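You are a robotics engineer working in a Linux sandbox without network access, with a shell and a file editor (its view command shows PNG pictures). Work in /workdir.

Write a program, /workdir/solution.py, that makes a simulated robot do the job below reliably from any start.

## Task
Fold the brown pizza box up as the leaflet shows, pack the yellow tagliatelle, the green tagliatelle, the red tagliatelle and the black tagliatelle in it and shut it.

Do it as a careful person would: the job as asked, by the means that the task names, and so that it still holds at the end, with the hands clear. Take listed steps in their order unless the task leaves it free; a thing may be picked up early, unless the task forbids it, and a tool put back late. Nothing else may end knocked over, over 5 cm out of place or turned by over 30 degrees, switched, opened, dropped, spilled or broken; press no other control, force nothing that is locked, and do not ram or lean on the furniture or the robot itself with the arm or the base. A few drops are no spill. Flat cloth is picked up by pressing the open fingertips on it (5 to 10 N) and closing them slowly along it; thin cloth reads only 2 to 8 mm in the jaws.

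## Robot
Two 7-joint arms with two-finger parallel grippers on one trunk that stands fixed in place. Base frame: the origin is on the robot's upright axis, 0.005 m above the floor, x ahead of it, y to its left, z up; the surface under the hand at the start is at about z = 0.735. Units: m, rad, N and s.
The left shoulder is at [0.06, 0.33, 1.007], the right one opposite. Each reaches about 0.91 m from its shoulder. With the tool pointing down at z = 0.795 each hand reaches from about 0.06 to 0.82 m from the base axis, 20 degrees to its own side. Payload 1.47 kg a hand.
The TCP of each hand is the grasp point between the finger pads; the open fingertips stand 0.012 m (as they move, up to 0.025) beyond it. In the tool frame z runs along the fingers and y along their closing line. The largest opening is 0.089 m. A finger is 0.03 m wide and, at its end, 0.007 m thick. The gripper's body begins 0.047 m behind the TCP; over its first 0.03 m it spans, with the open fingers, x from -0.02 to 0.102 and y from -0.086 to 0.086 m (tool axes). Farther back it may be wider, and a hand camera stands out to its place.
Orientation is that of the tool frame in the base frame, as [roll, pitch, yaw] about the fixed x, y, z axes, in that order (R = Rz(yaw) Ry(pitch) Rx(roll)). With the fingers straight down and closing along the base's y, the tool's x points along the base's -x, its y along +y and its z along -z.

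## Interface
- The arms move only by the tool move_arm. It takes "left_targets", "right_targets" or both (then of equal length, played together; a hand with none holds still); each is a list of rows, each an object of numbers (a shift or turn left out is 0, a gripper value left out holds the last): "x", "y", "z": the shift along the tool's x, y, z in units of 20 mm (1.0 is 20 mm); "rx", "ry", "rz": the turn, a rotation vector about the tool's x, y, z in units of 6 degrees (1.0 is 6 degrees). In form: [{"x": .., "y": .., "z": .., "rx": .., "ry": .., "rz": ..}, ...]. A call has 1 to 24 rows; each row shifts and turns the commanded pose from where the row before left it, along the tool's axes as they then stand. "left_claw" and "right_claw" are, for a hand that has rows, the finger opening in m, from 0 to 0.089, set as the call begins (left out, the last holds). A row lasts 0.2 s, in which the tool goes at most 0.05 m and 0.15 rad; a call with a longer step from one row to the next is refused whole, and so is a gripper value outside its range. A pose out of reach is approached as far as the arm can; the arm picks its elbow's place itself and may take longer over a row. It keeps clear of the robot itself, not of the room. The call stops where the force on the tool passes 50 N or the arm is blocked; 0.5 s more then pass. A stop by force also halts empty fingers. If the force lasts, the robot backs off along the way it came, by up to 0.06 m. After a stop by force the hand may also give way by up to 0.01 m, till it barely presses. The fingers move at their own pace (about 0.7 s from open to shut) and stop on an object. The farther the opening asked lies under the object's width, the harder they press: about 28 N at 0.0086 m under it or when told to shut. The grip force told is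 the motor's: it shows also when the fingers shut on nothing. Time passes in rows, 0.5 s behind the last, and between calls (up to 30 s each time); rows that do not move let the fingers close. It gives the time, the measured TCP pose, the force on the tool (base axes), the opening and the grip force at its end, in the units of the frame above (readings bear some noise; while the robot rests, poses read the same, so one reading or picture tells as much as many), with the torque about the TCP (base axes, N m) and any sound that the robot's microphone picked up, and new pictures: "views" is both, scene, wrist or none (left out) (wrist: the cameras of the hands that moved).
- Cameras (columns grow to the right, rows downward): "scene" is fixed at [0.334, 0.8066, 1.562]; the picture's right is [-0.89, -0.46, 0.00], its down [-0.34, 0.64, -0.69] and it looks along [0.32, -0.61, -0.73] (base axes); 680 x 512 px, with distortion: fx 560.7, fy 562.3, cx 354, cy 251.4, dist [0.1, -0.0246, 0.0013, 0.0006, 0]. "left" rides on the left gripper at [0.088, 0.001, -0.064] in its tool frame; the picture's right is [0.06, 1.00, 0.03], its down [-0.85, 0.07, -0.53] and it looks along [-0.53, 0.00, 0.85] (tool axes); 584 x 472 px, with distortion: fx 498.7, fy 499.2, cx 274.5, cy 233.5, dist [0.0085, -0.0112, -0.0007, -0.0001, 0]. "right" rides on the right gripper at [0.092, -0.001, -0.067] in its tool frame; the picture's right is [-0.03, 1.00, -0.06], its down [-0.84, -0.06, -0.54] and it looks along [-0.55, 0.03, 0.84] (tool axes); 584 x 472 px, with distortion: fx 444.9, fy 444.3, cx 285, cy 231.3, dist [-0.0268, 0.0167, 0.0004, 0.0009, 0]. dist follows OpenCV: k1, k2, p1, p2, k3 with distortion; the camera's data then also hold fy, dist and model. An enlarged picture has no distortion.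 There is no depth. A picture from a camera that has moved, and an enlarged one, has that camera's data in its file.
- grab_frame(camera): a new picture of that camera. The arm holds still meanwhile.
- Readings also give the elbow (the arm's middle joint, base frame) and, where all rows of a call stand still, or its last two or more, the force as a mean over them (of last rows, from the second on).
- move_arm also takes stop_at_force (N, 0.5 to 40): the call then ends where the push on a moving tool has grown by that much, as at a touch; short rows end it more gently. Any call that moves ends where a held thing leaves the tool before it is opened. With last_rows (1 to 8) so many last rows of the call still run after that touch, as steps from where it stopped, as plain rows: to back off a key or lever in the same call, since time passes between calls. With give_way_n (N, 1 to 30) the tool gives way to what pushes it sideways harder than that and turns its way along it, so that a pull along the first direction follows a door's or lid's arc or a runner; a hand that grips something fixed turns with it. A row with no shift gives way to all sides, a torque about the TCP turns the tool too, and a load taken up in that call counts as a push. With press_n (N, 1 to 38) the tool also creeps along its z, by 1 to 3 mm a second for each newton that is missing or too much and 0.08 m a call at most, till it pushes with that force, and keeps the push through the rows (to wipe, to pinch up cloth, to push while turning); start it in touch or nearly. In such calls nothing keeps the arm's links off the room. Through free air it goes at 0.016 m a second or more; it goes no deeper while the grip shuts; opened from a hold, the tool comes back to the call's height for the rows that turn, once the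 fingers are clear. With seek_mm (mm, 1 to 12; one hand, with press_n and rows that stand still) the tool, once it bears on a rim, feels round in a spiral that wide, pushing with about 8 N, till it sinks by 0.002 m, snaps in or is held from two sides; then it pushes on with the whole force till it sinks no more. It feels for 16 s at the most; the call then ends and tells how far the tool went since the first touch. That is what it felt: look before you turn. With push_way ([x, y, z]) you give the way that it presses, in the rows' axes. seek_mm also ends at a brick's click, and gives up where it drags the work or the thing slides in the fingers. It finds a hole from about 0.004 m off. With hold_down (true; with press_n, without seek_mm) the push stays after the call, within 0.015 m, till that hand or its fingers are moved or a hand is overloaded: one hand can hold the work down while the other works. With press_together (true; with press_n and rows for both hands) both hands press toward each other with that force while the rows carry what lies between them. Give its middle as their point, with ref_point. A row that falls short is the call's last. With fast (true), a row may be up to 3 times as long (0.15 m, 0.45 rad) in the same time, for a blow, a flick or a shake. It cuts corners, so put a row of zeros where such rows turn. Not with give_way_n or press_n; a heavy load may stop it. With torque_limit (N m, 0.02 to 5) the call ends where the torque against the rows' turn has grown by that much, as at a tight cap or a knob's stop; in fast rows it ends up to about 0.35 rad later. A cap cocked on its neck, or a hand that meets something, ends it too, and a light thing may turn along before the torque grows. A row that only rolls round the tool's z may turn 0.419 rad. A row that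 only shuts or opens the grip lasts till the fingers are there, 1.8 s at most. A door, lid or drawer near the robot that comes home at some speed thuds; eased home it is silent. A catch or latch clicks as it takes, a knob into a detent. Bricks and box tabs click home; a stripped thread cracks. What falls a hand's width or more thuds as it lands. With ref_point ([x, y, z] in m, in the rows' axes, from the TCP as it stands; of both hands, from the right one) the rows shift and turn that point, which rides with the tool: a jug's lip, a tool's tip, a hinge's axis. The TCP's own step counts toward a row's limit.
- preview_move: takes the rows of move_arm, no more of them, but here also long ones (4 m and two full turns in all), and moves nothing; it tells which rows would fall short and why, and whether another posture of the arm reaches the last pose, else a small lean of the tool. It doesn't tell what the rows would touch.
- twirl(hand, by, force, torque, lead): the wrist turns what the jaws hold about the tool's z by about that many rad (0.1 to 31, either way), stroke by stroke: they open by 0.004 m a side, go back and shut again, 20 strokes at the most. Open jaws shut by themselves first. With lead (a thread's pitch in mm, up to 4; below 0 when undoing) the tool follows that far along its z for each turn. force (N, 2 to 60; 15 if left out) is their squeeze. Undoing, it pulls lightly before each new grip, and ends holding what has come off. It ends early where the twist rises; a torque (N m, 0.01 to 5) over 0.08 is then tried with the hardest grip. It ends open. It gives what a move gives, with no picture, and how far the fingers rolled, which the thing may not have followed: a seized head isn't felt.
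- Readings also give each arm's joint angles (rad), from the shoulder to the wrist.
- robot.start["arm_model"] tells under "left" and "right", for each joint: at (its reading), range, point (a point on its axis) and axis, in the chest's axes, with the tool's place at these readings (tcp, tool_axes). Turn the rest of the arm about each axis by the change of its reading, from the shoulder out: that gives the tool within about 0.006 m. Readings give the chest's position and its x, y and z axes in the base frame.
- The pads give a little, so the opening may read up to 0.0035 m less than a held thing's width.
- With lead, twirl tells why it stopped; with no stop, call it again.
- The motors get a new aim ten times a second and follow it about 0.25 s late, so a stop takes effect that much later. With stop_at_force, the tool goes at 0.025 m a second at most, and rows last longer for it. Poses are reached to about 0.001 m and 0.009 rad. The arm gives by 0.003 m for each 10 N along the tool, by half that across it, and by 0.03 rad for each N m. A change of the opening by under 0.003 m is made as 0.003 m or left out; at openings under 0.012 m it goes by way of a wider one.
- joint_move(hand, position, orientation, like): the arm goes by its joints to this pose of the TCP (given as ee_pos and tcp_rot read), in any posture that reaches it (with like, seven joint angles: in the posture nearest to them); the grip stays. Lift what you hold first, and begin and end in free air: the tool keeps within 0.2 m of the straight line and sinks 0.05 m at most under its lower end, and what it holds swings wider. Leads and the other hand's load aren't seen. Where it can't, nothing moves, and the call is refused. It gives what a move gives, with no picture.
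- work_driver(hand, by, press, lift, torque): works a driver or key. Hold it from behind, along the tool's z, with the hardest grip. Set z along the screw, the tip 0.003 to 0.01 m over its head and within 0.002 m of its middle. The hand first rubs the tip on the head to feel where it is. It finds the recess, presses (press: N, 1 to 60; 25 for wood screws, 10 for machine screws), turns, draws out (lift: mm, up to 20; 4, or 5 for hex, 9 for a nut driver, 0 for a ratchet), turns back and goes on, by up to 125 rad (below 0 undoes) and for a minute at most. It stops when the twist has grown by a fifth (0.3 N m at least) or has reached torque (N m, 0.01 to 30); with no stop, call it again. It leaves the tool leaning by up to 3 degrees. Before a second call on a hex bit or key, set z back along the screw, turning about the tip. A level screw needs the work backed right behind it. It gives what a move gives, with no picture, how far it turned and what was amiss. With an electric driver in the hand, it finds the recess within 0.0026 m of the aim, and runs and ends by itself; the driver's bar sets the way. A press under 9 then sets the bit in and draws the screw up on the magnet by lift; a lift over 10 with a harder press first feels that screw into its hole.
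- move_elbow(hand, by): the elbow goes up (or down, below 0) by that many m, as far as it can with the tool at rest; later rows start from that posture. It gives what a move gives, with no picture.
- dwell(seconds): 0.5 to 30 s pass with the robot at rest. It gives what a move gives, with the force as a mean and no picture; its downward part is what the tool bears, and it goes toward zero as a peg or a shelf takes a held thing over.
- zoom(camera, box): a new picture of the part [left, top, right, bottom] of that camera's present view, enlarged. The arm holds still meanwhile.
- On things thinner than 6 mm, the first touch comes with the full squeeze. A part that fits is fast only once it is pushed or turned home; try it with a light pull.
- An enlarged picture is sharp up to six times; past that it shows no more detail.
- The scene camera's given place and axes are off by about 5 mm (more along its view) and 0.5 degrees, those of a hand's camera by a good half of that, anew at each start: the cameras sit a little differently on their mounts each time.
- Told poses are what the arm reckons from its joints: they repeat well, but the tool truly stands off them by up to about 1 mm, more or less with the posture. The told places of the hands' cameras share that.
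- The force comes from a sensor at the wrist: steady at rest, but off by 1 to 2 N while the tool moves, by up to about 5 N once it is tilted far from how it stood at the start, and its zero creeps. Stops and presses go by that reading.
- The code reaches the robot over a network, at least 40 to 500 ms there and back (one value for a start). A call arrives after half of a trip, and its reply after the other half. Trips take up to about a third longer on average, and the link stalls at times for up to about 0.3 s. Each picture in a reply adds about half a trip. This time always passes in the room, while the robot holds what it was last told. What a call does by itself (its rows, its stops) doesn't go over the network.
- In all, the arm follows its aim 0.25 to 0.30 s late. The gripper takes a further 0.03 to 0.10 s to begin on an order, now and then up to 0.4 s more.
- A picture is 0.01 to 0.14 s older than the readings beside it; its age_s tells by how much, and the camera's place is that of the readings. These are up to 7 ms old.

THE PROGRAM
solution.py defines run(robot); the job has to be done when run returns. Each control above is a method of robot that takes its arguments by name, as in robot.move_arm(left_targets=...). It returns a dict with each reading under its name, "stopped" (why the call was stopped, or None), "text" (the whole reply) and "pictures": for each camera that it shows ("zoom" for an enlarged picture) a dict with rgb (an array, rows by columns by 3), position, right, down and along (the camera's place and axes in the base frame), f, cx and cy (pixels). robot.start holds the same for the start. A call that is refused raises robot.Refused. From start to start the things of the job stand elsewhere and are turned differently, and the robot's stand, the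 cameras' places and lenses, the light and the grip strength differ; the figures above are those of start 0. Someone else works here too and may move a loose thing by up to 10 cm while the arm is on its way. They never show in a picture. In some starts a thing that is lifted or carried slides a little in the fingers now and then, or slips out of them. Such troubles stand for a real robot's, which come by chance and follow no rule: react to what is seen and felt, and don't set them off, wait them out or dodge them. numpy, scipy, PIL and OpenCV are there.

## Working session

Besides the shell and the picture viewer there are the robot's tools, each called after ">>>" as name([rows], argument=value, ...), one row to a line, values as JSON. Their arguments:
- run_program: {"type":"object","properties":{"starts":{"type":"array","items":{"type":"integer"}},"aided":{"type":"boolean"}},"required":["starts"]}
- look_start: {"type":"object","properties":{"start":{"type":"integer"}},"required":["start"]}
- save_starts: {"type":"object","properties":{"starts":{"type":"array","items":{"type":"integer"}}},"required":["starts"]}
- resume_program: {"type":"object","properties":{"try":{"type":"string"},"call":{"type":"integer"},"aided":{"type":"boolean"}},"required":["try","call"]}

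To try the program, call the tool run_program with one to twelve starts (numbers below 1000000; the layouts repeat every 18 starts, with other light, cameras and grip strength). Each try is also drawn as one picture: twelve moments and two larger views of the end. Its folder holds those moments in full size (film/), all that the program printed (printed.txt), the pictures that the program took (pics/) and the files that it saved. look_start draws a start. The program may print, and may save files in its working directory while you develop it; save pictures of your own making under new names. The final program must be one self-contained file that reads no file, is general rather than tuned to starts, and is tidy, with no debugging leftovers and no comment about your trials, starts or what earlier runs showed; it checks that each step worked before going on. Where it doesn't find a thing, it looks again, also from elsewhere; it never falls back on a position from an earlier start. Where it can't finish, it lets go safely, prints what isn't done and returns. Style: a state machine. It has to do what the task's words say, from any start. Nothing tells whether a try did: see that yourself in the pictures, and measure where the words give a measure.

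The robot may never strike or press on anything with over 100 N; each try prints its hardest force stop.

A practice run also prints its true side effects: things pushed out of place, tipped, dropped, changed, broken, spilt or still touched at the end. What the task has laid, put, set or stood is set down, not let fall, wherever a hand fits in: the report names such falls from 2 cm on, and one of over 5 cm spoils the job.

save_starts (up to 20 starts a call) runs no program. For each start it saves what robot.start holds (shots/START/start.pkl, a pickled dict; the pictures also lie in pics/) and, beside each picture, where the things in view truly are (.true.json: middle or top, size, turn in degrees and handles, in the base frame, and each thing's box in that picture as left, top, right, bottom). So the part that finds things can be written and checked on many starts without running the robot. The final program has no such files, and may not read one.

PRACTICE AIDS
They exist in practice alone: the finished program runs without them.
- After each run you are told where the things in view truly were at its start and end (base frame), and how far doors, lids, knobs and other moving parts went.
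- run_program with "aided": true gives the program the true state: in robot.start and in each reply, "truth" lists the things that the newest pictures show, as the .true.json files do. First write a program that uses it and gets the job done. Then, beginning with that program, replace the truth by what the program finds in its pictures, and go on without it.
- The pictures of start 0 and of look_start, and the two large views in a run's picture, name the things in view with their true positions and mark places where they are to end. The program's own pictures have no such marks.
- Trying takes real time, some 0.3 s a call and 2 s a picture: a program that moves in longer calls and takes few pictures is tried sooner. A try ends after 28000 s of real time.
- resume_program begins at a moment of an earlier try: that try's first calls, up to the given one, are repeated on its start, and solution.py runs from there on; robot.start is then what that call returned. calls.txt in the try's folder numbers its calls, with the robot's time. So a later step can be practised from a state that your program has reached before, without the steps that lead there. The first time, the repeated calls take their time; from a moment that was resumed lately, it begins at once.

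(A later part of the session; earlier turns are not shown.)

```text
Could not fold up the far side: a side slipped off the finger.

start 369: the program ran to its end; ended at 760 s after 324 calls; force stops 0; side effects: none; picture: runs/071_start369/film.png
truly, at the start (base frame, m): brown pizza box middle [0.561, 0.304, 0.74], turned 2.0 degrees; tagliatelle middle [0.597, -0.017, 0.752], turned 139.0 degrees; brown pizza box inside top [0.56, 0.305, 0.742], turned 2.0 degrees; tagliatelle middle [0.477, -0.046, 0.752], turned -58.0 degrees; tagliatelle middle [0.697, 0.016, 0.752], turned -110.0 degrees; tagliatelle middle [0.673, -0.109, 0.752], turned 78.0 degrees; brown pizza box left side middle [0.452, 0.3, 0.74], turned to -0.0 degrees (shut 90.0, open 0.0); brown pizza box left front ear middle [0.456, 0.188, 0.74], turned to -0.0 degrees (shut 90.0, open 0.0); brown pizza box left back ear middle [0.449, 0.413, 0.74], turned to 0.0 degrees (shut 90.0, open 0.0); brown pizza box front wall middle [0.564, 0.19, 0.74], turned to -0.0 degrees (shut 90.0, open 0.0); brown pizza box wall top middle [0.565, 0.16, 0.74], turned to -0.0 degrees (shut 90.0, open 0.0); brown pizza box inner wall middle [0.566, 0.131, 0.74], turned to -0.0 degrees (shut 90.0, open 0.0); brown pizza box back wall middle [0.557, 0.417, 0.74], turned to -0.0 degrees (shut 90.0, open 0.0); brown pizza box right side middle [0.669, 0.307, 0.74], turned to -0.0 degrees (shut 90.0, open 0.0); brown pizza box left lid wing middle [0.456, 0.525, 0.74], turned to 0.0 degrees (shut 90.0, open 0.0); brown pizza box right front ear middle [0.672, 0.194, 0.74], turned to -0.0 degrees (shut 90.0, open 0.0)
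truly, at the end (base frame, m): brown pizza box middle [0.478, 0.102, 0.74], turned 3.0 degrees; brown pizza box wall top middle [0.482, 0.019, 0.793], turned to 92.9 degrees (shut 90.0, open 0.0); brown pizza box front wall middle [0.482, 0.016, 0.767], turned to 89.5 degrees (shut 90.0, open 0.0); brown pizza box inner wall middle [0.482, 0.023, 0.767], turned to 86.3 degrees (shut 90.0, open 0.0); brown pizza box lid flap middle [0.482, 0.027, 0.77], turned to 87.0 degrees (shut 90.0, open 0.0); brown pizza box lid middle [0.478, 0.11, 0.793], turned to 92.8 degrees (shut 90.0, open 0.0); brown pizza box left lid wing middle [0.402, 0.103, 0.772], turned to 92.6 degrees (shut 90.0, open 0.0); brown pizza box right lid wing middle [0.554, 0.11, 0.772], turned to 91.5 degrees (shut 90.0, open 0.0); brown pizza box left side middle [0.396, 0.098, 0.767], turned to 89.6 degrees (shut 90.0, open 0.0); brown pizza box right side middle [0.559, 0.107, 0.767], turned to 89.6 degrees (shut 90.0, open 0.0); brown pizza box back wall middle [0.474, 0.19, 0.767], turned to 87.6 degrees (shut 90.0, open 0.0); yellow salt vial middle [0.807, -0.209, 0.794], turned 38.0 degrees
truly, parts that move: brown pizza box left side turns from 90 (shut) to 0 (open) degrees: -0 at the start, -0 to 161.9 on the way, 89.6 at the end; brown pizza box left front ear turns from 90 (shut) to 0 (open) degrees: -0 at the start, -78.9 to 162.9 on the way, 89.6 at the end; brown pizza box left back ear turns from 90 (shut) to 0 (open) degrees: 0 at the start, -78.9 to 166.4 on the way, 89.5 at the end; brown pizza box front wall turns from 90 (shut) to 0 (open) degrees: -0 at the start, -0.3 to 90.7 on the way, 89.5 at the end; brown pizza box wall top turns from 90 (shut) to 0 (open) degrees: -0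 at the start, -0.1 to 98.1 on the way, 92.9 at the end; brown pizza box inner wall turns from 90 (shut) to 0 (open) degrees: -0 at the start, -0 to 110.2 on the way, 86.3 at the end; brown pizza box back wall turns from 90 (shut) to 0 (open) degrees: -0 at the start, -0 to 90.5 on the way, 87.6 at the end; brown pizza box right side turns from 90 (shut) to 0 (open) degrees: -0 at the start, -0 to 161.4 on the way, 89.6 at the end

start 370: the program ran to its end; ended at 631 s after 321 calls; force stops 0; side effects: none; picture: runs/071_start370/film.png
truly, at the start (base frame, m): brown pizza box middle [0.612, 0.286, 0.732], turned -24.0 degrees; tagliatelle middle [0.633, -0.011, 0.744], turned -7.0 degrees; brown pizza box inside top [0.613, 0.288, 0.733], turned -24.0 degrees; tagliatelle middle [0.677, -0.101, 0.744], turned -140.0 degrees; tagliatelle middle [0.563, -0.182, 0.744], turned 172.0 degrees; tagliatelle middle [0.533, -0.071, 0.744], turned -153.0 degrees; brown pizza box left front ear middle [0.468, 0.226, 0.732], turned to -0.0 degrees (shut 90.0, open 0.0); brown pizza box left side middle [0.513, 0.329, 0.732], turned to -0.0 degrees (shut 90.0, open 0.0); brown pizza box front wall middle [0.567, 0.182, 0.732], turned to -0.0 degrees (shut 90.0, open 0.0); brown pizza box wall top middle [0.555, 0.155, 0.732], turned to -0.0 degrees (shut 90.0, open 0.0); brown pizza box inner wall middle [0.544, 0.128, 0.732], turned to -0.0 degrees (shut 90.0, open 0.0); brown pizza box left back ear middle [0.558, 0.433, 0.732], turned to 0.0 degrees (shut 90.0, open 0.0); brown pizza box back wall middle [0.658, 0.39, 0.732], turned to -0.0 degrees (shut 90.0, open 0.0); brown pizza box right front ear middle [0.667, 0.14, 0.732], turned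 to -0.0 degrees (shut 90.0, open 0.0); brown pizza box right side middle [0.712, 0.243, 0.732], turned to -0.0 degrees (shut 90.0, open 0.0); brown pizza box left lid wing middle [0.613, 0.531, 0.732], turned to 0.0 degrees (shut 90.0, open 0.0)
truly, at the end (base frame, m): brown pizza box middle [0.566, 0.116, 0.732], turned 1.0 degrees; brown pizza box wall top middle [0.568, 0.033, 0.785], turned to 88.7 degrees (shut 90.0, open 0.0); brown pizza box front wall middle [0.568, 0.03, 0.759], turned to 89.4 degrees (shut 90.0, open 0.0); brown pizza box inner wall middle [0.568, 0.037, 0.759], turned to 90.6 degrees (shut 90.0, open 0.0); brown pizza box lid flap middle [0.568, 0.041, 0.763], turned to 87.3 degrees (shut 90.0, open 0.0); brown pizza box lid middle [0.566, 0.124, 0.785], turned to 92.4 degrees (shut 90.0, open 0.0); brown pizza box left lid wing middle [0.489, 0.118, 0.764], turned to 90.0 degrees (shut 90.0, open 0.0); brown pizza box left side middle [0.484, 0.114, 0.759], turned to 89.3 degrees (shut 90.0, open 0.0); brown pizza box right lid wing middle [0.642, 0.122, 0.764], turned to 91.8 degrees (shut 90.0, open 0.0); brown pizza box right side middle [0.648, 0.118, 0.759], turned to 89.3 degrees (shut 90.0, open 0.0); brown pizza box back wall middle [0.564, 0.204, 0.759], turned to 87.6 degrees (shut 90.0, open 0.0); pink salt rock middle [0.934, -0.029, 0.785], turned 128.0 degrees
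truly, parts that move: brown pizza box left front ear turns from 90 (shut) to 0 (open) degrees: -0 at the start, -61.2 to 162.1 on the way, 89.6 at the end; brown pizza box left side turns from 90 (shut) to 0 (open) degrees: -0 at the start, -0.1 to 157 on the way, 89.3 at the end; brown pizza box front wall turns from 90 (shut) to 0 (open) degrees: -0 at the start, -0.3 to 91.5 on the way, 89.4 at the end; brown pizza box wall top turns from 90 (shut) to 0 (open) degrees: -0 at the start, -0.1 to 89.1 on the way, 88.7 at the end; brown pizza box inner wall turns from 90 (shut) to 0 (open) degrees: -0 at the start, -0 to 123 on the way, 90.6 at the end; brown pizza box left back ear turns from 90 (shut) to 0 (open) degrees: 0 at the start, -61.1 to 166.5 on the way, 89.5 at the end; brown pizza box back wall turns from 90 (shut) to 0 (open) degrees: -0 at the start, -0 to 90.5 on the way, 87.6 at the end; brown pizza box right front ear turns from 90 (shut) to 0 (open) degrees: -0 at the start, -60 to 160.7 on the way, 89.6 at the end

start 371: the program ran to its end; ended at 629 s after 324 calls; force stops 0; side effects: none; picture: runs/071_start371/film.png
truly, at the start (base frame, m): brown pizza box middle [0.609, 0.142, 0.739], turned -5.0 degrees; tagliatelle middle [0.625, -0.232, 0.75], turned -12.0 degrees; brown pizza box inside top [0.609, 0.144, 0.74], turned -5.0 degrees; tagliatelle middle [0.746, -0.169, 0.75], turned 6.0 degrees; tagliatelle middle [0.788, -0.299, 0.75], turned 67.0 degrees; tagliatelle middle [0.795, -0.066, 0.75], turned 132.0 degrees; brown pizza box left side middle [0.501, 0.152, 0.739], turned to -0.0 degrees (shut 90.0, open 0.0); brown pizza box left front ear middle [0.491, 0.04, 0.739], turned to -0.0 degrees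 (shut 90.0, open 0.0); brown pizza box left back ear middle [0.512, 0.264, 0.739], turned to 0.0 degrees (shut 90.0, open 0.0); brown pizza box front wall middle [0.598, 0.029, 0.739], turned to -0.0 degrees (shut 90.0, open 0.0); brown pizza box wall top middle [0.595, 0.0, 0.739], turned to -0.0 degrees (shut 90.0, open 0.0); brown pizza box inner wall middle [0.593, -0.03, 0.739], turned to -0.0 degrees (shut 90.0, open 0.0); brown pizza box back wall middle [0.62, 0.255, 0.739], turned to -0.0 degrees (shut 90.0, open 0.0); brown pizza box right side middle [0.717, 0.132, 0.739], turned to -0.0 degrees (shut 90.0, open 0.0); brown pizza box left lid wing middle [0.533, 0.375, 0.739], turned to 0.0 degrees (shut 90.0, open 0.0); brown pizza box right front ear middle [0.706, 0.02, 0.739], turned to -0.0 degrees (shut 90.0, open 0.0)
truly, at the end (base frame, m): brown pizza box middle [0.584, -0.001, 0.739], turned 1.0 degrees; brown pizza box wall top middle [0.586, -0.084, 0.792], turned to 88.2 degrees (shut 90.0, open 0.0); brown pizza box front wall middle [0.586, -0.088, 0.765], turned to 89.4 degrees (shut 90.0, open 0.0); brown pizza box inner wall middle [0.586, -0.081, 0.766], turned to 91.0 degrees (shut 90.0, open 0.0); brown pizza box lid flap middle [0.585, -0.076, 0.769], turned to 87.4 degrees (shut 90.0, open 0.0); brown pizza box lid middle [0.584, 0.006, 0.791], turned to 92.4 degrees (shut 90.0, open 0.0); brown pizza box right lid wing middle [0.661, 0.004, 0.771], turned to 88.7 degrees (shut 90.0, open 0.0); brown pizza box left lid wing middle [0.507, 0.001, 0.771], turned to 88.8 degrees (shut 90.0, open 0.0); brown pizza box right side middle [0.666, 0.001, 0.765], turned to 89.3 degrees (shut 90.0, open 0.0); brown pizza box left side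 middle [0.502, -0.003, 0.765], turned to 89.3 degrees (shut 90.0, open 0.0); green salt vial middle [0.887, -0.2, 0.792], turned 147.0 degrees; herb oil bottle middle [0.786, -0.48, 0.838], turned 140.0 degrees; brown pizza box back wall middle [0.582, 0.087, 0.765], turned to 87.9 degrees (shut 90.0, open 0.0)
truly, parts that move: brown pizza box left side turns from 90 (shut) to 0 (open) degrees: -0 at the start, -0.1 to 161.2 on the way, 89.3 at the end; brown pizza box left front ear turns from 90 (shut) to 0 (open) degrees: -0 at the start, -76.8 to 160 on the way, 89.6 at the end; brown pizza box left back ear turns from 90 (shut) to 0 (open) degrees: 0 at the start, -76.8 to 165.8 on the way, 89.5 at the end; brown pizza box front wall turns from 90 (shut) to 0 (open) degrees: -0 at the start, -0.4 to 91.4 on the way, 89.4 at the end; brown pizza box wall top turns from 90 (shut) to 0 (open) degrees: -0 at the start, -0.1 to 89.2 on the way, 88.2 at the end; brown pizza box inner wall turns from 90 (shut) to 0 (open) degrees: -0 at the start, -0 to 122.7 on the way, 91 at the end; brown pizza box back wall turns from 90 (shut) to 0 (open) degrees: -0 at the start, -0 to 90.5 on the way, 87.9 at the end; brown pizza box right side turns from 90 (shut) to 0 (open) degrees: -0 at the start, -0 to 160.5 on the way, 89.3 at the end

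start 372: the program ran to its end; ended at 626 s after 320 calls; force stops 0; side effects: none; picture: runs/071_start372/film.png
truly, at the start (base frame, m): brown pizza box middle [0.527, 0.175, 0.738], turned 4.0 degrees; tagliatelle middle [0.588, -0.089, 0.749], turned 144.0 degrees; brown pizza box inside top [0.526, 0.177, 0.74], turned 4.0 degrees; tagliatelle middle [0.505, -0.147, 0.749], turned 156.0 degrees; tagliatelle middle [0.557, -0.298, 0.749], turned 112.0 degrees; tagliatelle middle [0.728, 0.0, 0.749], turned 142.0 degrees; white salt vial middle [0.519, -0.471, 0.792], turned -110.0 degrees; brown pizza box left side middle [0.419, 0.168, 0.738], turned to -0.0 degrees (shut 90.0, open 0.0); brown pizza box left front ear middle [0.426, 0.056, 0.738], turned to -0.0 degrees (shut 90.0, open 0.0); brown pizza box left back ear middle [0.411, 0.28, 0.738], turned to 0.0 degrees (shut 90.0, open 0.0); brown pizza box front wall middle [0.534, 0.062, 0.738], turned to -0.0 degrees (shut 90.0, open 0.0); brown pizza box back wall middle [0.519, 0.288, 0.738], turned to -0.0 degrees (shut 90.0, open 0.0); brown pizza box wall top middle [0.536, 0.032, 0.738], turned to -0.0 degrees (shut 90.0, open 0.0); brown pizza box inner wall middle [0.538, 0.003, 0.738], turned to -0.0 degrees (shut 90.0, open 0.0); brown pizza box right side middle [0.635, 0.182, 0.738], turned to -0.0 degrees (shut 90.0, open 0.0); brown pizza box left lid wing middle [0.415, 0.393, 0.738], turned to 0.0 degrees (shut 90.0, open 0.0)
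truly, at the end (base frame, m): brown pizza box middle [0.466, 0.074, 0.738], turned -2.0 degrees; brown pizza box wall top middle [0.462, -0.01, 0.791], turned to 88.4 degrees (shut 90.0, open 0.0); brown pizza box front wall middle [0.462, -0.013, 0.765], turned to 89.5 degrees (shut 90.0, open 0.0); brown pizza box inner wall middle [0.463, -0.006, 0.765], turned to 90.9 degrees (shut 90.0, open 0.0); brown pizza box lid flap middle [0.463, -0.002, 0.767], turned to 86.6 degrees (shut 90.0, open 0.0); brown pizza box lid middle [0.466, 0.081, 0.79], turned to 93.2 degrees (shut 90.0, open 0.0); brown pizza box left lid wing middle [0.389, 0.081, 0.769], turned to 88.8 degrees (shut 90.0, open 0.0); brown pizza box left side middle [0.384, 0.077, 0.765], turned to 89.4 degrees (shut 90.0, open 0.0); brown pizza box right lid wing middle [0.543, 0.074, 0.769], turned to 89.3 degrees (shut 90.0, open 0.0); brown pizza box right side middle [0.547, 0.07, 0.765], turned to 89.4 degrees (shut 90.0, open 0.0); brown pizza box left back ear middle [0.417, 0.159, 0.765], turned to 89.5 degrees (shut 90.0, open 0.0); brown pizza box back wall middle [0.469, 0.161, 0.765], turned to 87.7 degrees (shut 90.0, open 0.0); white salt vial middle [0.519, -0.471, 0.792], turned -110.0 degrees
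truly, parts that move: brown pizza box left side turns from 90 (shut) to 0 (open) degrees: -0 at the start, -0 to 162.1 on the way, 89.4 at the end; brown pizza box left front ear turns from 90 (shut) to 0 (open) degrees: -0 at the start, -78.9 to 164.8 on the way, 89.6 at the end; brown pizza box left back ear turns from 90 (shut) to 0 (open) degrees: 0 at the start, -78.9 to 168.4 on the way, 89.5 at the end; brown pizza box front wall turns from 90 (shut) to 0 (open) degrees: -0 at the start, -0.2 to 90.6 on the way, 89.5 at the end; brown pizza box back wall turns from 90 (shut) to 0 (open) degrees: -0 at the start, -0 to 90.5 on the way, 87.7 at the end; brown pizza box wall top turns from 90 (shut) to 0 (open) degrees: -0 at the start, -0.1 to 91.1 on the way, 88.4 at the end; brown pizza box inner wall turns from 90 (shut) to 0 (open) degrees: -0 at the start, -0 to 126 on the way, 90.9 at the end; brown pizza box right side turns from 90 (shut) to 0 (open) degrees: -0 at the start, -0 to 161.8 on the way, 89.4 at the end

start 373: the program ran to its end; ended at 663 s after 320 calls; force stops 1, the hardest at 50 N; side effects: none; picture: runs/071_start373/film.png
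truly, at the start (base frame, m): brown pizza box middle [0.556, 0.3, 0.743], turned 1.0 degrees; tagliatelle middle [0.55, -0.086, 0.754], turned -94.0 degrees; brown pizza box inside top [0.556, 0.301, 0.744], turned 1.0 degrees; tagliatelle middle [0.575, 0.04, 0.754], turned 179.0 degrees; tagliatelle middle [0.45, 0.061, 0.754], turned 115.0 degrees; tagliatelle middle [0.671, -0.084, 0.754], turned -147.0 degrees; brown pizza box left side middle [0.448, 0.298, 0.743], turned to -0.0 degrees (shut 90.0, open 0.0); brown pizza box left back ear middle [0.446, 0.41, 0.743], turned to 0.0 degrees (shut 90.0, open 0.0); brown pizza box left front ear middle [0.45, 0.185, 0.743], turned to -0.0 degrees (shut 90.0, open 0.0); brown pizza box back wall middle [0.554, 0.413, 0.743], turned to -0.0 degrees (shut 90.0, open 0.0); brown pizza box front wall middle [0.558, 0.186, 0.743], turned to -0.0 degrees (shut 90.0, open 0.0); brown pizza box wall top middle [0.559, 0.157, 0.743], turned to -0.0 degrees (shut 90.0, open 0.0); brown pizza box inner wall middle [0.559, 0.127, 0.743], turned to -0.0 degrees (shut 90.0, open 0.0); brown pizza box left lid wing middle [0.454, 0.522, 0.743], turned to 0.0 degrees (shut 90.0, open 0.0); brown pizza box right side middle [0.664, 0.302, 0.743], turned to -0.0 degrees (shut 90.0, open 0.0); brown pizza box lid middle [0.551, 0.521, 0.743], turned to 0.0 degrees (shut 90.0, open 0.0)
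truly, at the end (base frame, m): brown pizza box middle [0.517, 0.192, 0.743], turned 2.0 degrees; brown pizza box wall top middle [0.519, 0.108, 0.796], turned to 91.8 degrees (shut 90.0, open 0.0); brown pizza box front wall middle [0.52, 0.105, 0.77], turned to 89.5 degrees (shut 90.0, open 0.0); brown pizza box inner wall middle [0.519, 0.112, 0.77], turned to 87.4 degrees (shut 90.0, open 0.0); brown pizza box lid flap middle [0.519, 0.116, 0.773], turned to 87.2 degrees (shut 90.0, open 0.0); brown pizza box lid middle [0.517, 0.199, 0.796], turned to 92.6 degrees (shut 90.0, open 0.0); brown pizza box left lid wing middle [0.44, 0.193, 0.775], turned to 89.3 degrees (shut 90.0, open 0.0); brown pizza box right lid wing middle [0.593, 0.198, 0.775], turned to 91.1 degrees (shut 90.0, open 0.0); brown pizza box left side middle [0.435, 0.189, 0.77], turned to 89.6 degrees (shut 90.0, open 0.0); brown pizza box right side middle [0.599, 0.194, 0.77], turned to 89.6 degrees (shut 90.0, open 0.0); brown pizza box back wall middle [0.515, 0.279, 0.77], turned to 87.6 degrees (shut 90.0, open 0.0)
truly, parts that move: brown pizza box left side turns from 90 (shut) to 0 (open) degrees: -0 at the start, -0.1 to 162 on the way, 89.6 at the end; brown pizza box left back ear turns from 90 (shut) to 0 (open) degrees: 0 at the start, -78.9 to 172 on the way, 89.5 at the end; brown pizza box left front ear turns from 90 (shut) to 0 (open) degrees: -0 at the start, -78.9 to 160.7 on the way, 89.6 at the end; brown pizza box back wall turns from 90 (shut) to 0 (open) degrees: -0 at the start, -0.1 to 90.5 on the way, 87.6 at the end; brown pizza box front wall turns from 90 (shut) to 0 (open) degrees: -0 at the start, -0 to 90.6 on the way, 89.5 at the end; brown pizza box wall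 top turns from 90 (shut) to 0 (open) degrees: -0 at the start, -0.1 to 92.9 on the way, 91.8 at the end; brown pizza box inner wall turns from 90 (shut) to 0 (open) degrees: -0 at the start, -0 to 125.6 on the way, 87.4 at the end; brown pizza box left lid wing turns from 90 (shut) to 0 (open) degrees: 0 at the start, 0 to 172 on the way, 89.3 at the end

start 374: the program ran to its end; ended at 797 s after 361 calls; force stops 0; side effects: none; picture: runs/071_start374/film.png
truly, at the start (base frame, m): brown pizza box middle [0.545, 0.279, 0.74], turned 17.0 degrees; tagliatelle middle [0.546, -0.053, 0.752], turned 158.0 degrees; brown pizza box inside top [0.545, 0.281, 0.742], turned 17.0 degrees; tagliatelle middle [0.831, -0.01, 0.752], turned 51.0 degrees; tagliatelle middle [0.653, -0.02, 0.752], turned -158.0 degrees; tagliatelle middle [0.464, -0.07, 0.752], turned -118.0 degrees; brown pizza box left back ear middle [0.409, 0.354, 0.74], turned to 0.0 degrees (shut 90.0, open 0.0); brown pizza box back wall middle [0.511, 0.387, 0.74], turned to -0.0 degrees (shut 90.0, open 0.0); brown pizza box left side middle [0.442, 0.247, 0.74], turned to -0.0 degrees (shut 90.0, open 0.0); brown pizza box left lid wing middle [0.385, 0.465, 0.74], turned to 0.0 degrees (shut 90.0, open 0.0); brown pizza box lid middle [0.479, 0.49, 0.74], turned to 0.0 degrees (shut 90.0, open 0.0); chilli oil bottle middle [0.748, -0.181, 0.839], turned 60.0 degrees; brown pizza box right back ear middle [0.615, 0.419, 0.74], turned to 0.0 degrees (shut 90.0, open 0.0); brown pizza box right side middle [0.648, 0.311, 0.74], turned to -0.0 degrees (shut 90.0, open 0.0); brown pizza box right lid wing middle [0.572, 0.523, 0.74], turned to 0.0 degrees (shut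 90.0, open 0.0); brown pizza box left front ear middle [0.475, 0.139, 0.74], turned to -0.0 degrees (shut 90.0, open 0.0)
truly, at the end (base frame, m): brown pizza box middle [0.486, 0.092, 0.74], turned 1.0 degrees; brown pizza box wall top middle [0.488, 0.009, 0.793], turned to 93.0 degrees (shut 90.0, open 0.0); brown pizza box front wall middle [0.488, 0.006, 0.767], turned to 89.5 degrees (shut 90.0, open 0.0); brown pizza box inner wall middle [0.488, 0.013, 0.767], turned to 86.3 degrees (shut 90.0, open 0.0); brown pizza box lid flap middle [0.488, 0.017, 0.769], turned to 86.6 degrees (shut 90.0, open 0.0); brown pizza box lid middle [0.486, 0.1, 0.792], turned to 93.1 degrees (shut 90.0, open 0.0); chilli oil bottle middle [0.748, -0.181, 0.839], turned 60.0 degrees; brown pizza box left lid wing middle [0.41, 0.095, 0.771], turned to 91.1 degrees (shut 90.0, open 0.0); brown pizza box right lid wing middle [0.563, 0.098, 0.771], turned to 90.8 degrees (shut 90.0, open 0.0); brown pizza box left side middle [0.405, 0.09, 0.767], turned to 90.4 degrees (shut 90.0, open 0.0); brown pizza box right side middle [0.568, 0.094, 0.767], turned to 89.6 degrees (shut 90.0, open 0.0); brown pizza box back wall middle [0.484, 0.18, 0.767], turned to 87.7 degrees (shut 90.0, open 0.0)
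truly, parts that move: brown pizza box left back ear turns from 90 (shut) to 0 (open) degrees: 0 at the start, -78.9 to 167.9 on the way, 89.5 at the end; brown pizza box back wall turns from 90 (shut) to 0 (open) degrees: -0 at the start, -0 to 90.5 on the way, 87.7 at the end; brown pizza box left side turns from 90 (shut) to 0 (open) degrees: -0 at the start, -0 to 161.7 on the way, 90.4 at the end; brown pizza box left lid wing turns from 90 (shut) to 0 (open) degrees: 0 at the start, 0 to 172 on the way, 91.1 at the end; brown pizza box lid turns from 90 (shut) to 0 (open) degrees: 0 at the start, -2.8 to 93.1 on the way, 93.1 at the end; brown pizza box right back ear turns from 90 (shut) to 0 (open) degrees: 0 at the start, -77.6 to 166.9 on the way, 89.5 at the end; brown pizza box right side turns from 90 (shut) to 0 (open) degrees: -0 at the start, -0 to 161.2 on the way, 89.6 at the end; brown pizza box right lid wing turns from 90 (shut) to 0 (open) degrees: 0 at the start, 0 to 171.8 on the way, 90.8 at the end
Could not see the green tagliatelle lie well in the box: it lies against a wall or on another one.

start 375: the program ran to its end; ended at 699 s after 354 calls; force stops 0; side effects: none; picture: runs/071_start375/film.png
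truly, at the start (base frame, m): brown pizza box middle [0.525, 0.303, 0.739], turned 6.0 degrees; tagliatelle middle [0.514, -0.179, 0.751], turned 105.0 degrees; brown pizza box inside top [0.525, 0.305, 0.74], turned 6.0 degrees; tagliatelle middle [0.712, -0.034, 0.751], turned 175.0 degrees; tagliatelle middle [0.561, -0.047, 0.751], turned -130.0 degrees; tagliatelle middle [0.445, -0.035, 0.751], turned -174.0 degrees; brown pizza box left side middle [0.418, 0.291, 0.739], turned to -0.0 degrees (shut 90.0, open 0.0); brown pizza box left front ear middle [0.43, 0.179, 0.739], turned to -0.0 degrees (shut 90.0, open 0.0); brown pizza box front wall middle [0.538, 0.19, 0.739], turned to -0.0 degrees (shut 90.0, open 0.0); brown pizza box wall top middle [0.541, 0.161, 0.739], turned to -0.0 degrees (shut 90.0, open 0.0); brown pizza box left back ear middle [0.406, 0.403, 0.739], turned to 0.0 degrees (shut 90.0, open 0.0); brown pizza box inner wall middle [0.544, 0.131, 0.739], turned to -0.0 degrees (shut 90.0, open 0.0); brown pizza box back wall middle [0.513, 0.415, 0.739], turned to -0.0 degrees (shut 90.0, open 0.0); brown pizza box right side middle [0.633, 0.315, 0.739], turned to -0.0 degrees (shut 90.0, open 0.0); brown pizza box right front ear middle [0.645, 0.203, 0.739], turned to -0.0 degrees (shut 90.0, open 0.0); brown pizza box right back ear middle [0.62, 0.427, 0.739], turned to 0.0 degrees (shut 90.0, open 0.0)
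truly, at the end (base frame, m): brown pizza box middle [0.458, 0.126, 0.739], turned 2.0 degrees; brown pizza box wall top middle [0.462, 0.042, 0.792], turned to 90.4 degrees (shut 90.0, open 0.0); brown pizza box front wall middle [0.462, 0.039, 0.766], turned to 89.5 degrees (shut 90.0, open 0.0); brown pizza box lid flap middle [0.461, 0.051, 0.77], turned to 87.4 degrees (shut 90.0, open 0.0); brown pizza box inner wall middle [0.461, 0.046, 0.766], turned to 88.8 degrees (shut 90.0, open 0.0); yellow salt vial middle [0.69, -0.13, 0.792], turned 119.0 degrees; brown pizza box lid middle [0.458, 0.133, 0.792], turned to 92.3 degrees (shut 90.0, open 0.0); brown pizza box right lid wing middle [0.535, 0.133, 0.772], turned to 89.3 degrees (shut 90.0, open 0.0); brown pizza box left lid wing middle [0.381, 0.126, 0.772], turned to 90.0 degrees (shut 90.0, open 0.0); brown pizza box right side middle [0.54, 0.129, 0.766], turned to 89.3 degrees (shut 90.0, open 0.0); brown pizza box left side middle [0.376, 0.123, 0.766], turned to 89.3 degrees (shut 90.0, open 0.0); chilli oil bottle middle [0.728, -0.222, 0.838], turned -25.0 degrees; brown pizza box back wall middle [0.455, 0.213, 0.766], turned to 87.6 degrees (shut 90.0, open 0.0)
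truly, parts that move: brown pizza box left side turns from 90 (shut) to 0 (open) degrees: -0 at the start, -0 to 161.2 on the way, 89.3 at the end; brown pizza box left front ear turns from 90 (shut) to 0 (open) degrees: -0 at the start, -77 to 163.4 on the way, 89.6 at the end; brown pizza box front wall turns from 90 (shut) to 0 (open) degrees: -0 at the start, -0.2 to 90.9 on the way, 89.5 at the end; brown pizza box wall top turns from 90 (shut) to 0 (open) degrees: -0 at the start, -0.1 to 97.1 on the way, 90.4 at the end; brown pizza box left back ear turns from 90 (shut) to 0 (open) degrees: 0 at the start, -77 to 167.4 on the way, 89.4 at the end; brown pizza box inner wall turns from 90 (shut) to 0 (open) degrees: -0 at the start, -0 to 110.5 on the way, 88.8 at the end; brown pizza box back wall turns from 90 (shut) to 0 (open) degrees: -0 at the start, -0.1 to 90.5 on the way, 87.6 at the end; brown pizza box right side turns from 90 (shut) to 0 (open) degrees: -0 at the start, -0 to 161.3 on the way, 89.3 at the end
Could not lock the tabs: they did not click.

start 376: the program ran to its end; ended at 650 s after 321 calls; force stops 0; side effects: none; picture: runs/071_start376/film.png
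truly, at the start (base frame, m): brown pizza box middle [0.562, 0.093, 0.734], turned 34.0 degrees; tagliatelle middle [0.489, -0.112, 0.747], turned 70.0 degrees; brown pizza box inside top [0.561, 0.094, 0.736], turned 34.0 degrees; tagliatelle middle [0.506, -0.223, 0.747], turned 169.0 degrees; tagliatelle middle [0.582, -0.138, 0.747], turned -61.0 degrees; tagliatelle middle [0.673, -0.242, 0.747], turned -51.0 degrees; brown pizza box left back ear middle [0.41, 0.125, 0.734], turned to 0.0 degrees (shut 90.0, open 0.0); brown pizza box left side middle [0.473, 0.032, 0.734], turned to 0.0 degrees (shut 90.0, open 0.0); brown pizza box back wall middle [0.499, 0.186, 0.734], turned to -0.0 degrees (shut 90.0, open 0.0); brown pizza box left lid wing middle [0.356, 0.224, 0.734], turned to 0.0 degrees (shut 90.0, open 0.0); brown pizza box left front ear middle [0.536, -0.061, 0.734], turned to -0.0 degrees (shut 90.0, open 0.0); brown pizza box lid middle [0.438, 0.276, 0.734], turned to 0.0 degrees (shut 90.0, open 0.0); brown pizza box front wall middle [0.626, -0.001, 0.734], turned to -0.0 degrees (shut 90.0, open 0.0); brown pizza box right back ear middle [0.589, 0.246, 0.734], turned to 0.0 degrees (shut 90.0, open 0.0); brown pizza box right side middle [0.652, 0.153, 0.734], turned to -0.0 degrees (shut 90.0, open 0.0); brown pizza box wall top middle [0.642, -0.026, 0.734], turned to -0.0 degrees (shut 90.0, open 0.0)
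truly, at the end (base frame, m): brown pizza box middle [0.534, 0.027, 0.734], turned 7.0 degrees; brown pizza box wall top middle [0.544, -0.056, 0.787], turned to 89.7 degrees (shut 90.0, open 0.0); brown pizza box front wall middle [0.544, -0.06, 0.761], turned to 89.5 degrees (shut 90.0, open 0.0); brown pizza box inner wall middle [0.543, -0.053, 0.761], turned to 89.6 degrees (shut 90.0, open 0.0); brown pizza box lid flap middle [0.543, -0.048, 0.763], turned to 86.6 degrees (shut 90.0, open 0.0); brown pizza box lid middle [0.533, 0.034, 0.786], turned to 93.2 degrees (shut 90.0, open 0.0); brown pizza box right lid wing middle [0.609, 0.04, 0.765], turned to 92.3 degrees (shut 90.0, open 0.0); brown pizza box left lid wing middle [0.457, 0.021, 0.765], turned to 91.4 degrees (shut 90.0, open 0.0); brown pizza box right side middle [0.615, 0.036, 0.761], turned to 89.4 degrees (shut 90.0, open 0.0); brown pizza box left side middle [0.453, 0.017, 0.761], turned to 89.4 degrees (shut 90.0, open 0.0); brown pizza box back wall middle [0.523, 0.114, 0.761], turned to 87.7 degrees (shut 90.0, open 0.0)
truly, parts that move: brown pizza box left back ear turns from 90 (shut) to 0 (open) degrees: 0 at the start, -78.8 to 165.9 on the way, 89.5 at the end; brown pizza box left side turns from 90 (shut) to 0 (open) degrees: 0 at the start, -0.1 to 162.3 on the way, 89.4 at the end; brown pizza box back wall turns from 90 (shut) to 0 (open) degrees: -0 at the start, -0 to 90.5 on the way, 87.7 at the end; brown pizza box left lid wing turns from 90 (shut) to 0 (open) degrees: 0 at the start, 0 to 172 on the way, 91.4 at the end; brown pizza box left front ear turns from 90 (shut) to 0 (open) degrees: -0 at the start, -78.8 to 161.6 on the way, 89.6 at the end; brown pizza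 box lid turns from 90 (shut) to 0 (open) degrees: 0 at the start, -3.2 to 93.2 on the way, 93.2 at the end; brown pizza box front wall turns from 90 (shut) to 0 (open) degrees: -0 at the start, -0 to 90.6 on the way, 89.5 at the end; brown pizza box right back ear turns from 90 (shut) to 0 (open) degrees: 0 at the start, -78.9 to 168.7 on the way, 89.5 at the end

start 377: the program ran to its end; ended at 681 s after 321 calls; force stops 0; side effects: none; picture: runs/071_start377/film.png
truly, at the start (base frame, m): brown pizza box middle [0.629, 0.185, 0.731], turned 11.0 degrees; tagliatelle middle [0.577, -0.23, 0.743], turned 10.0 degrees; brown pizza box inside top [0.629, 0.186, 0.733], turned 11.0 degrees; tagliatelle middle [0.589, -0.071, 0.743], turned -96.0 degrees; tagliatelle middle [0.736, -0.131, 0.743], turned -71.0 degrees; tagliatelle middle [0.654, -0.106, 0.743], turned 40.0 degrees; brown pizza box left back ear middle [0.502, 0.275, 0.731], turned to 0.0 degrees (shut 90.0, open 0.0); brown pizza box left side middle [0.523, 0.164, 0.731], turned to -0.0 degrees (shut 90.0, open 0.0); brown pizza box left front ear middle [0.544, 0.054, 0.731], turned to -0.0 degrees (shut 90.0, open 0.0); brown pizza box left lid wing middle [0.491, 0.387, 0.731], turned to 0.0 degrees (shut 90.0, open 0.0); brown pizza box back wall middle [0.607, 0.296, 0.731], turned to -0.0 degrees (shut 90.0, open 0.0); brown pizza box inner wall middle [0.661, 0.015, 0.731], turned to -0.0 degrees (shut 90.0, open 0.0); tumbler middle [0.854, -0.27, 0.776], turned -48.0 degrees; brown pizza box wall top middle [0.656, 0.044, 0.731], turned to -0.0 degrees (shut 90.0, open 0.0); brown pizza box lid middle [0.587, 0.402, 0.731], turned to 0.0 degrees (shut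 90.0, open 0.0); brown pizza box front wall middle [0.65, 0.073, 0.731], turned to -0.0 degrees (shut 90.0, open 0.0)
truly, at the end (base frame, m): brown pizza box middle [0.55, 0.073, 0.731], turned 5.0 degrees; brown pizza box wall top middle [0.558, -0.01, 0.785], turned to 86.5 degrees (shut 90.0, open 0.0); brown pizza box front wall middle [0.559, -0.013, 0.758], turned to 89.5 degrees (shut 90.0, open 0.0); brown pizza box inner wall middle [0.558, -0.006, 0.759], turned to 92.7 degrees (shut 90.0, open 0.0); brown pizza box lid flap middle [0.557, -0.002, 0.76], turned to 86.7 degrees (shut 90.0, open 0.0); brown pizza box lid middle [0.55, 0.08, 0.783], turned to 93.1 degrees (shut 90.0, open 0.0); brown pizza box right lid wing middle [0.626, 0.084, 0.763], turned to 92.1 degrees (shut 90.0, open 0.0); brown pizza box right side middle [0.632, 0.081, 0.758], turned to 89.4 degrees (shut 90.0, open 0.0); brown pizza box left lid wing middle [0.474, 0.07, 0.763], turned to 90.3 degrees (shut 90.0, open 0.0); brown pizza box left side middle [0.469, 0.066, 0.758], turned to 89.4 degrees (shut 90.0, open 0.0); tumbler middle [0.854, -0.27, 0.776], turned -48.0 degrees; brown pizza box back wall middle [0.542, 0.16, 0.758], turned to 87.7 degrees (shut 90.0, open 0.0)
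truly, parts that move: brown pizza box left back ear turns from 90 (shut) to 0 (open) degrees: 0 at the start, -78.9 to 166.2 on the way, 89.5 at the end; brown pizza box left side turns from 90 (shut) to 0 (open) degrees: -0 at the start, -0.1 to 162 on the way, 89.4 at the end; brown pizza box left front ear turns from 90 (shut) to 0 (open) degrees: -0 at the start, -78.9 to 160.3 on the way, 89.6 at the end; brown pizza box left lid wing turns from 90 (shut) to 0 (open) degrees: 0 at the start, 0 to 172 on the way, 90.3 at the end; brown pizza box back wall turns from 90 (shut) to 0 (open) degrees: -0 at the start, -0 to 90.5 on the way, 87.7 at the end; brown pizza box inner wall turns from 90 (shut) to 0 (open) degrees: -0 at the start, -0 to 122.6 on the way, 92.7 at the end; brown pizza box wall top turns from 90 (shut) to 0 (open) degrees: -0 at the start, -0.1 to 89 on the way, 86.5 at the end; brown pizza box lid turns from 90 (shut) to 0 (open) degrees: 0 at the start, -2.3 to 93.1 on the way, 93.1 at the end
```

```bash
cd /workdir && cmp solution.py tmp/final_070.py && echo same && cat dev/ends.py && python3 dev/ends.py 071 && python3 -c "
from PIL import Image
im=Image.open('tmp/ends.png');print(im.size)"; ls runs | tail -20
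```

```text
same
import sys,glob,numpy as np,cv2
from PIL import Image
cols=[]
for d in sorted(glob.glob(f'/workdir/runs/{sys.argv[1]}_*')):
    fs=sorted(glob.glob(d+'/pics/*_left.png'))[-2:]
    im=np.vstack([np.array(Image.open(f).convert('RGB'))[80:370,110:430] for f in fs])
    cv2.putText(im,d.split('start')[1],(5,25),0,0.8,(255,255,255),2);cols.append(im)
Image.fromarray(np.hstack(cols)).resize((260*len(cols),471),Image.LANCZOS).save('/workdir/tmp/ends.png')
(3120, 471)
069_start205
069_start208
070_start360
070_start361
070_start362
070_start363
070_start364
070_start365
071_start366
071_start367
071_start368
071_start369
071_start370
071_start371
071_start372
071_start373
071_start374
071_start375
071_start376
071_start377
```

```bash
cd /workdir && for s in 374 364 373 368 375; do d=$(ls -d runs/07[01]_start$s); echo == $d; ls $d; cat $d/printed.txt; done
```

```text
== runs/071_start374
calls.txt
film
film.png
pics
printed.txt
solution.py
Could not see the green tagliatelle lie well in the box: it lies against a wall or on another one.
== runs/070_start364
calls.txt
film
film.png
pics
printed.txt
solution.py
== runs/071_start373
calls.txt
film
film.png
pics
printed.txt
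solution.py
== runs/071_start368
calls.txt
film
film.png
pics
printed.txt
solution.py
Could not fold up the far side: a side slipped off the finger.
== runs/071_start375
calls.txt
film
film.png
pics
printed.txt
solution.py
Could not lock the tabs: they did not click.
```

```bash
cd /workdir && python3 -c "
from PIL import Image
im=Image.open('tmp/ends.png')
o=Image.new('RGB',(1560,942))
o.paste(im.crop((0,0,1560,471)),(0,0));o.paste(im.crop((1560,0,3120,471)),(0,471));o.save('tmp/ends2.png')"; ls runs/071_start374/pics; wc -l solution.py
```

```text
000_left.json
000_left.png
000_right.json
000_right.png
000_scene.json
000_scene.png
007_left.json
007_left.png
010_right.json
010_right.png
013_left.json
013_left.png
018_left.json
018_left.png
022_right.json
022_right.png
040_left.json
040_left.png
047_left.json
047_left.png
067_left.json
067_left.png
085_left.json
085_left.png
106_left.json
106_left.png
120_left.json
120_left.png
182_left.json
182_left.png
184_left.json
184_left.png
201_left.json
201_left.png
205_left.json
205_left.png
213_left.json
213_left.png
268_right.json
268_right.png
270_right.json
270_right.png
278_left.json
278_left.png
286_left.json
286_left.png
288_right.json
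288_right.png
290_right.json
290_right.png
292_right.json
292_right.png
294_right.json
294_right.png
296_right.json
296_right.png
304_left.json
304_left.png
311_left.json
311_left.png
324_left.json
324_left.png
326_right.json
326_right.png
330_right.json
330_right.png
340_left.json
340_left.png
344_right.json
344_right.png
348_right.json
348_right.png
354_left.json
354_left.png
362_left.json
362_left.png
366_right.json
366_right.png
368_right.json
368_right.png
375_left.json
375_left.png
383_left.json
383_left.png
385_left.json
385_left.png
412_left.json
412_left.png
1379 solution.py
```

View /workdir/tmp/ends2.png

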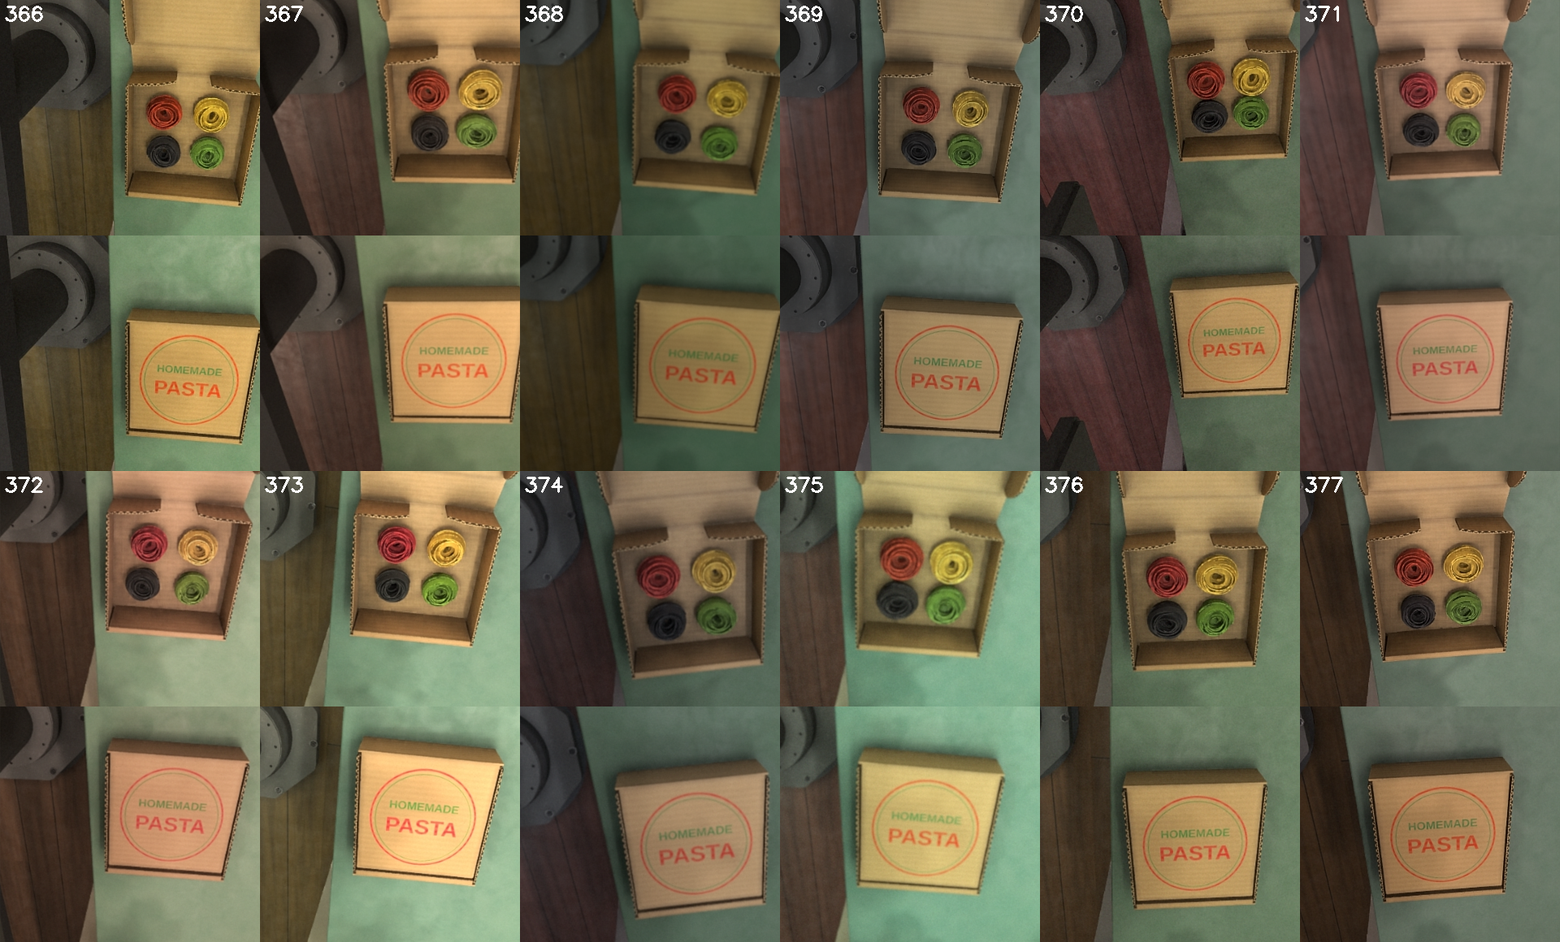

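```bash
cd /workdir && python3 -c "
from PIL import Image
import cv2,numpy as np
fs=['290_right','292_right','294_right','296_right','304_left','311_left','324_left','340_left']
ims=[]
for f in fs:
    a=np.array(Image.open(f'runs/071_start374/pics/{f}.png').convert('RGB').resize((440,355)))
    cv2.putText(a,f,(5,25),0,0.8,(255,255,255),2);ims.append(a)
Image.fromarray(np.vstack([np.hstack(ims[:4]),np.hstack(ims[4:])])).save('tmp/g374.png')"; sed -n '286,326p' runs/071_start374/calls.txt | cut -c1-200; echo; grep -n -i -E "50 N|force on|stopped" runs/070_start364/calls.txt runs/071_start373/calls.txt | cut -c1-220 | head -20
```

```text
286 639.2 s move_arm
287 640.8 s move_arm
288 646.7 s move_arm
289 647.9 s move_arm
290 649.7 s move_arm
291 652.4 s move_arm
292 653.9 s move_arm
293 654.3 s grab_frame
294 656.4 s move_arm
295 658.4 s move_arm
296 660.4 s move_arm
297 660.8 s grab_frame
298 664.0 s move_arm
299 666.6 s move_arm
300 667.0 s grab_frame
301 672.8 s move_arm
302 674.1 s move_arm
303 675.8 s move_arm
304 677.2 s move_arm
305 678.6 s move_arm
306 679.0 s grab_frame
307 682.9 s move_arm
308 688.7 s move_arm
309 690.0 s move_arm
310 691.8 s move_arm
311 694.8 s move_arm
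312 696.2 s move_arm
313 696.6 s grab_frame
314 698.9 s move_arm
315 700.6 s move_arm
316 702.7 s move_arm
317 703.0 s grab_frame
318 707.8 s move_arm
319 708.1 s grab_frame
320 714.0 s move_arm
321 715.3 s move_arm
322 717.0 s move_arm
323 718.4 s move_arm
324 719.6 s move_arm
325 721.1 s move_arm
326 721.4 s grab_frame
```

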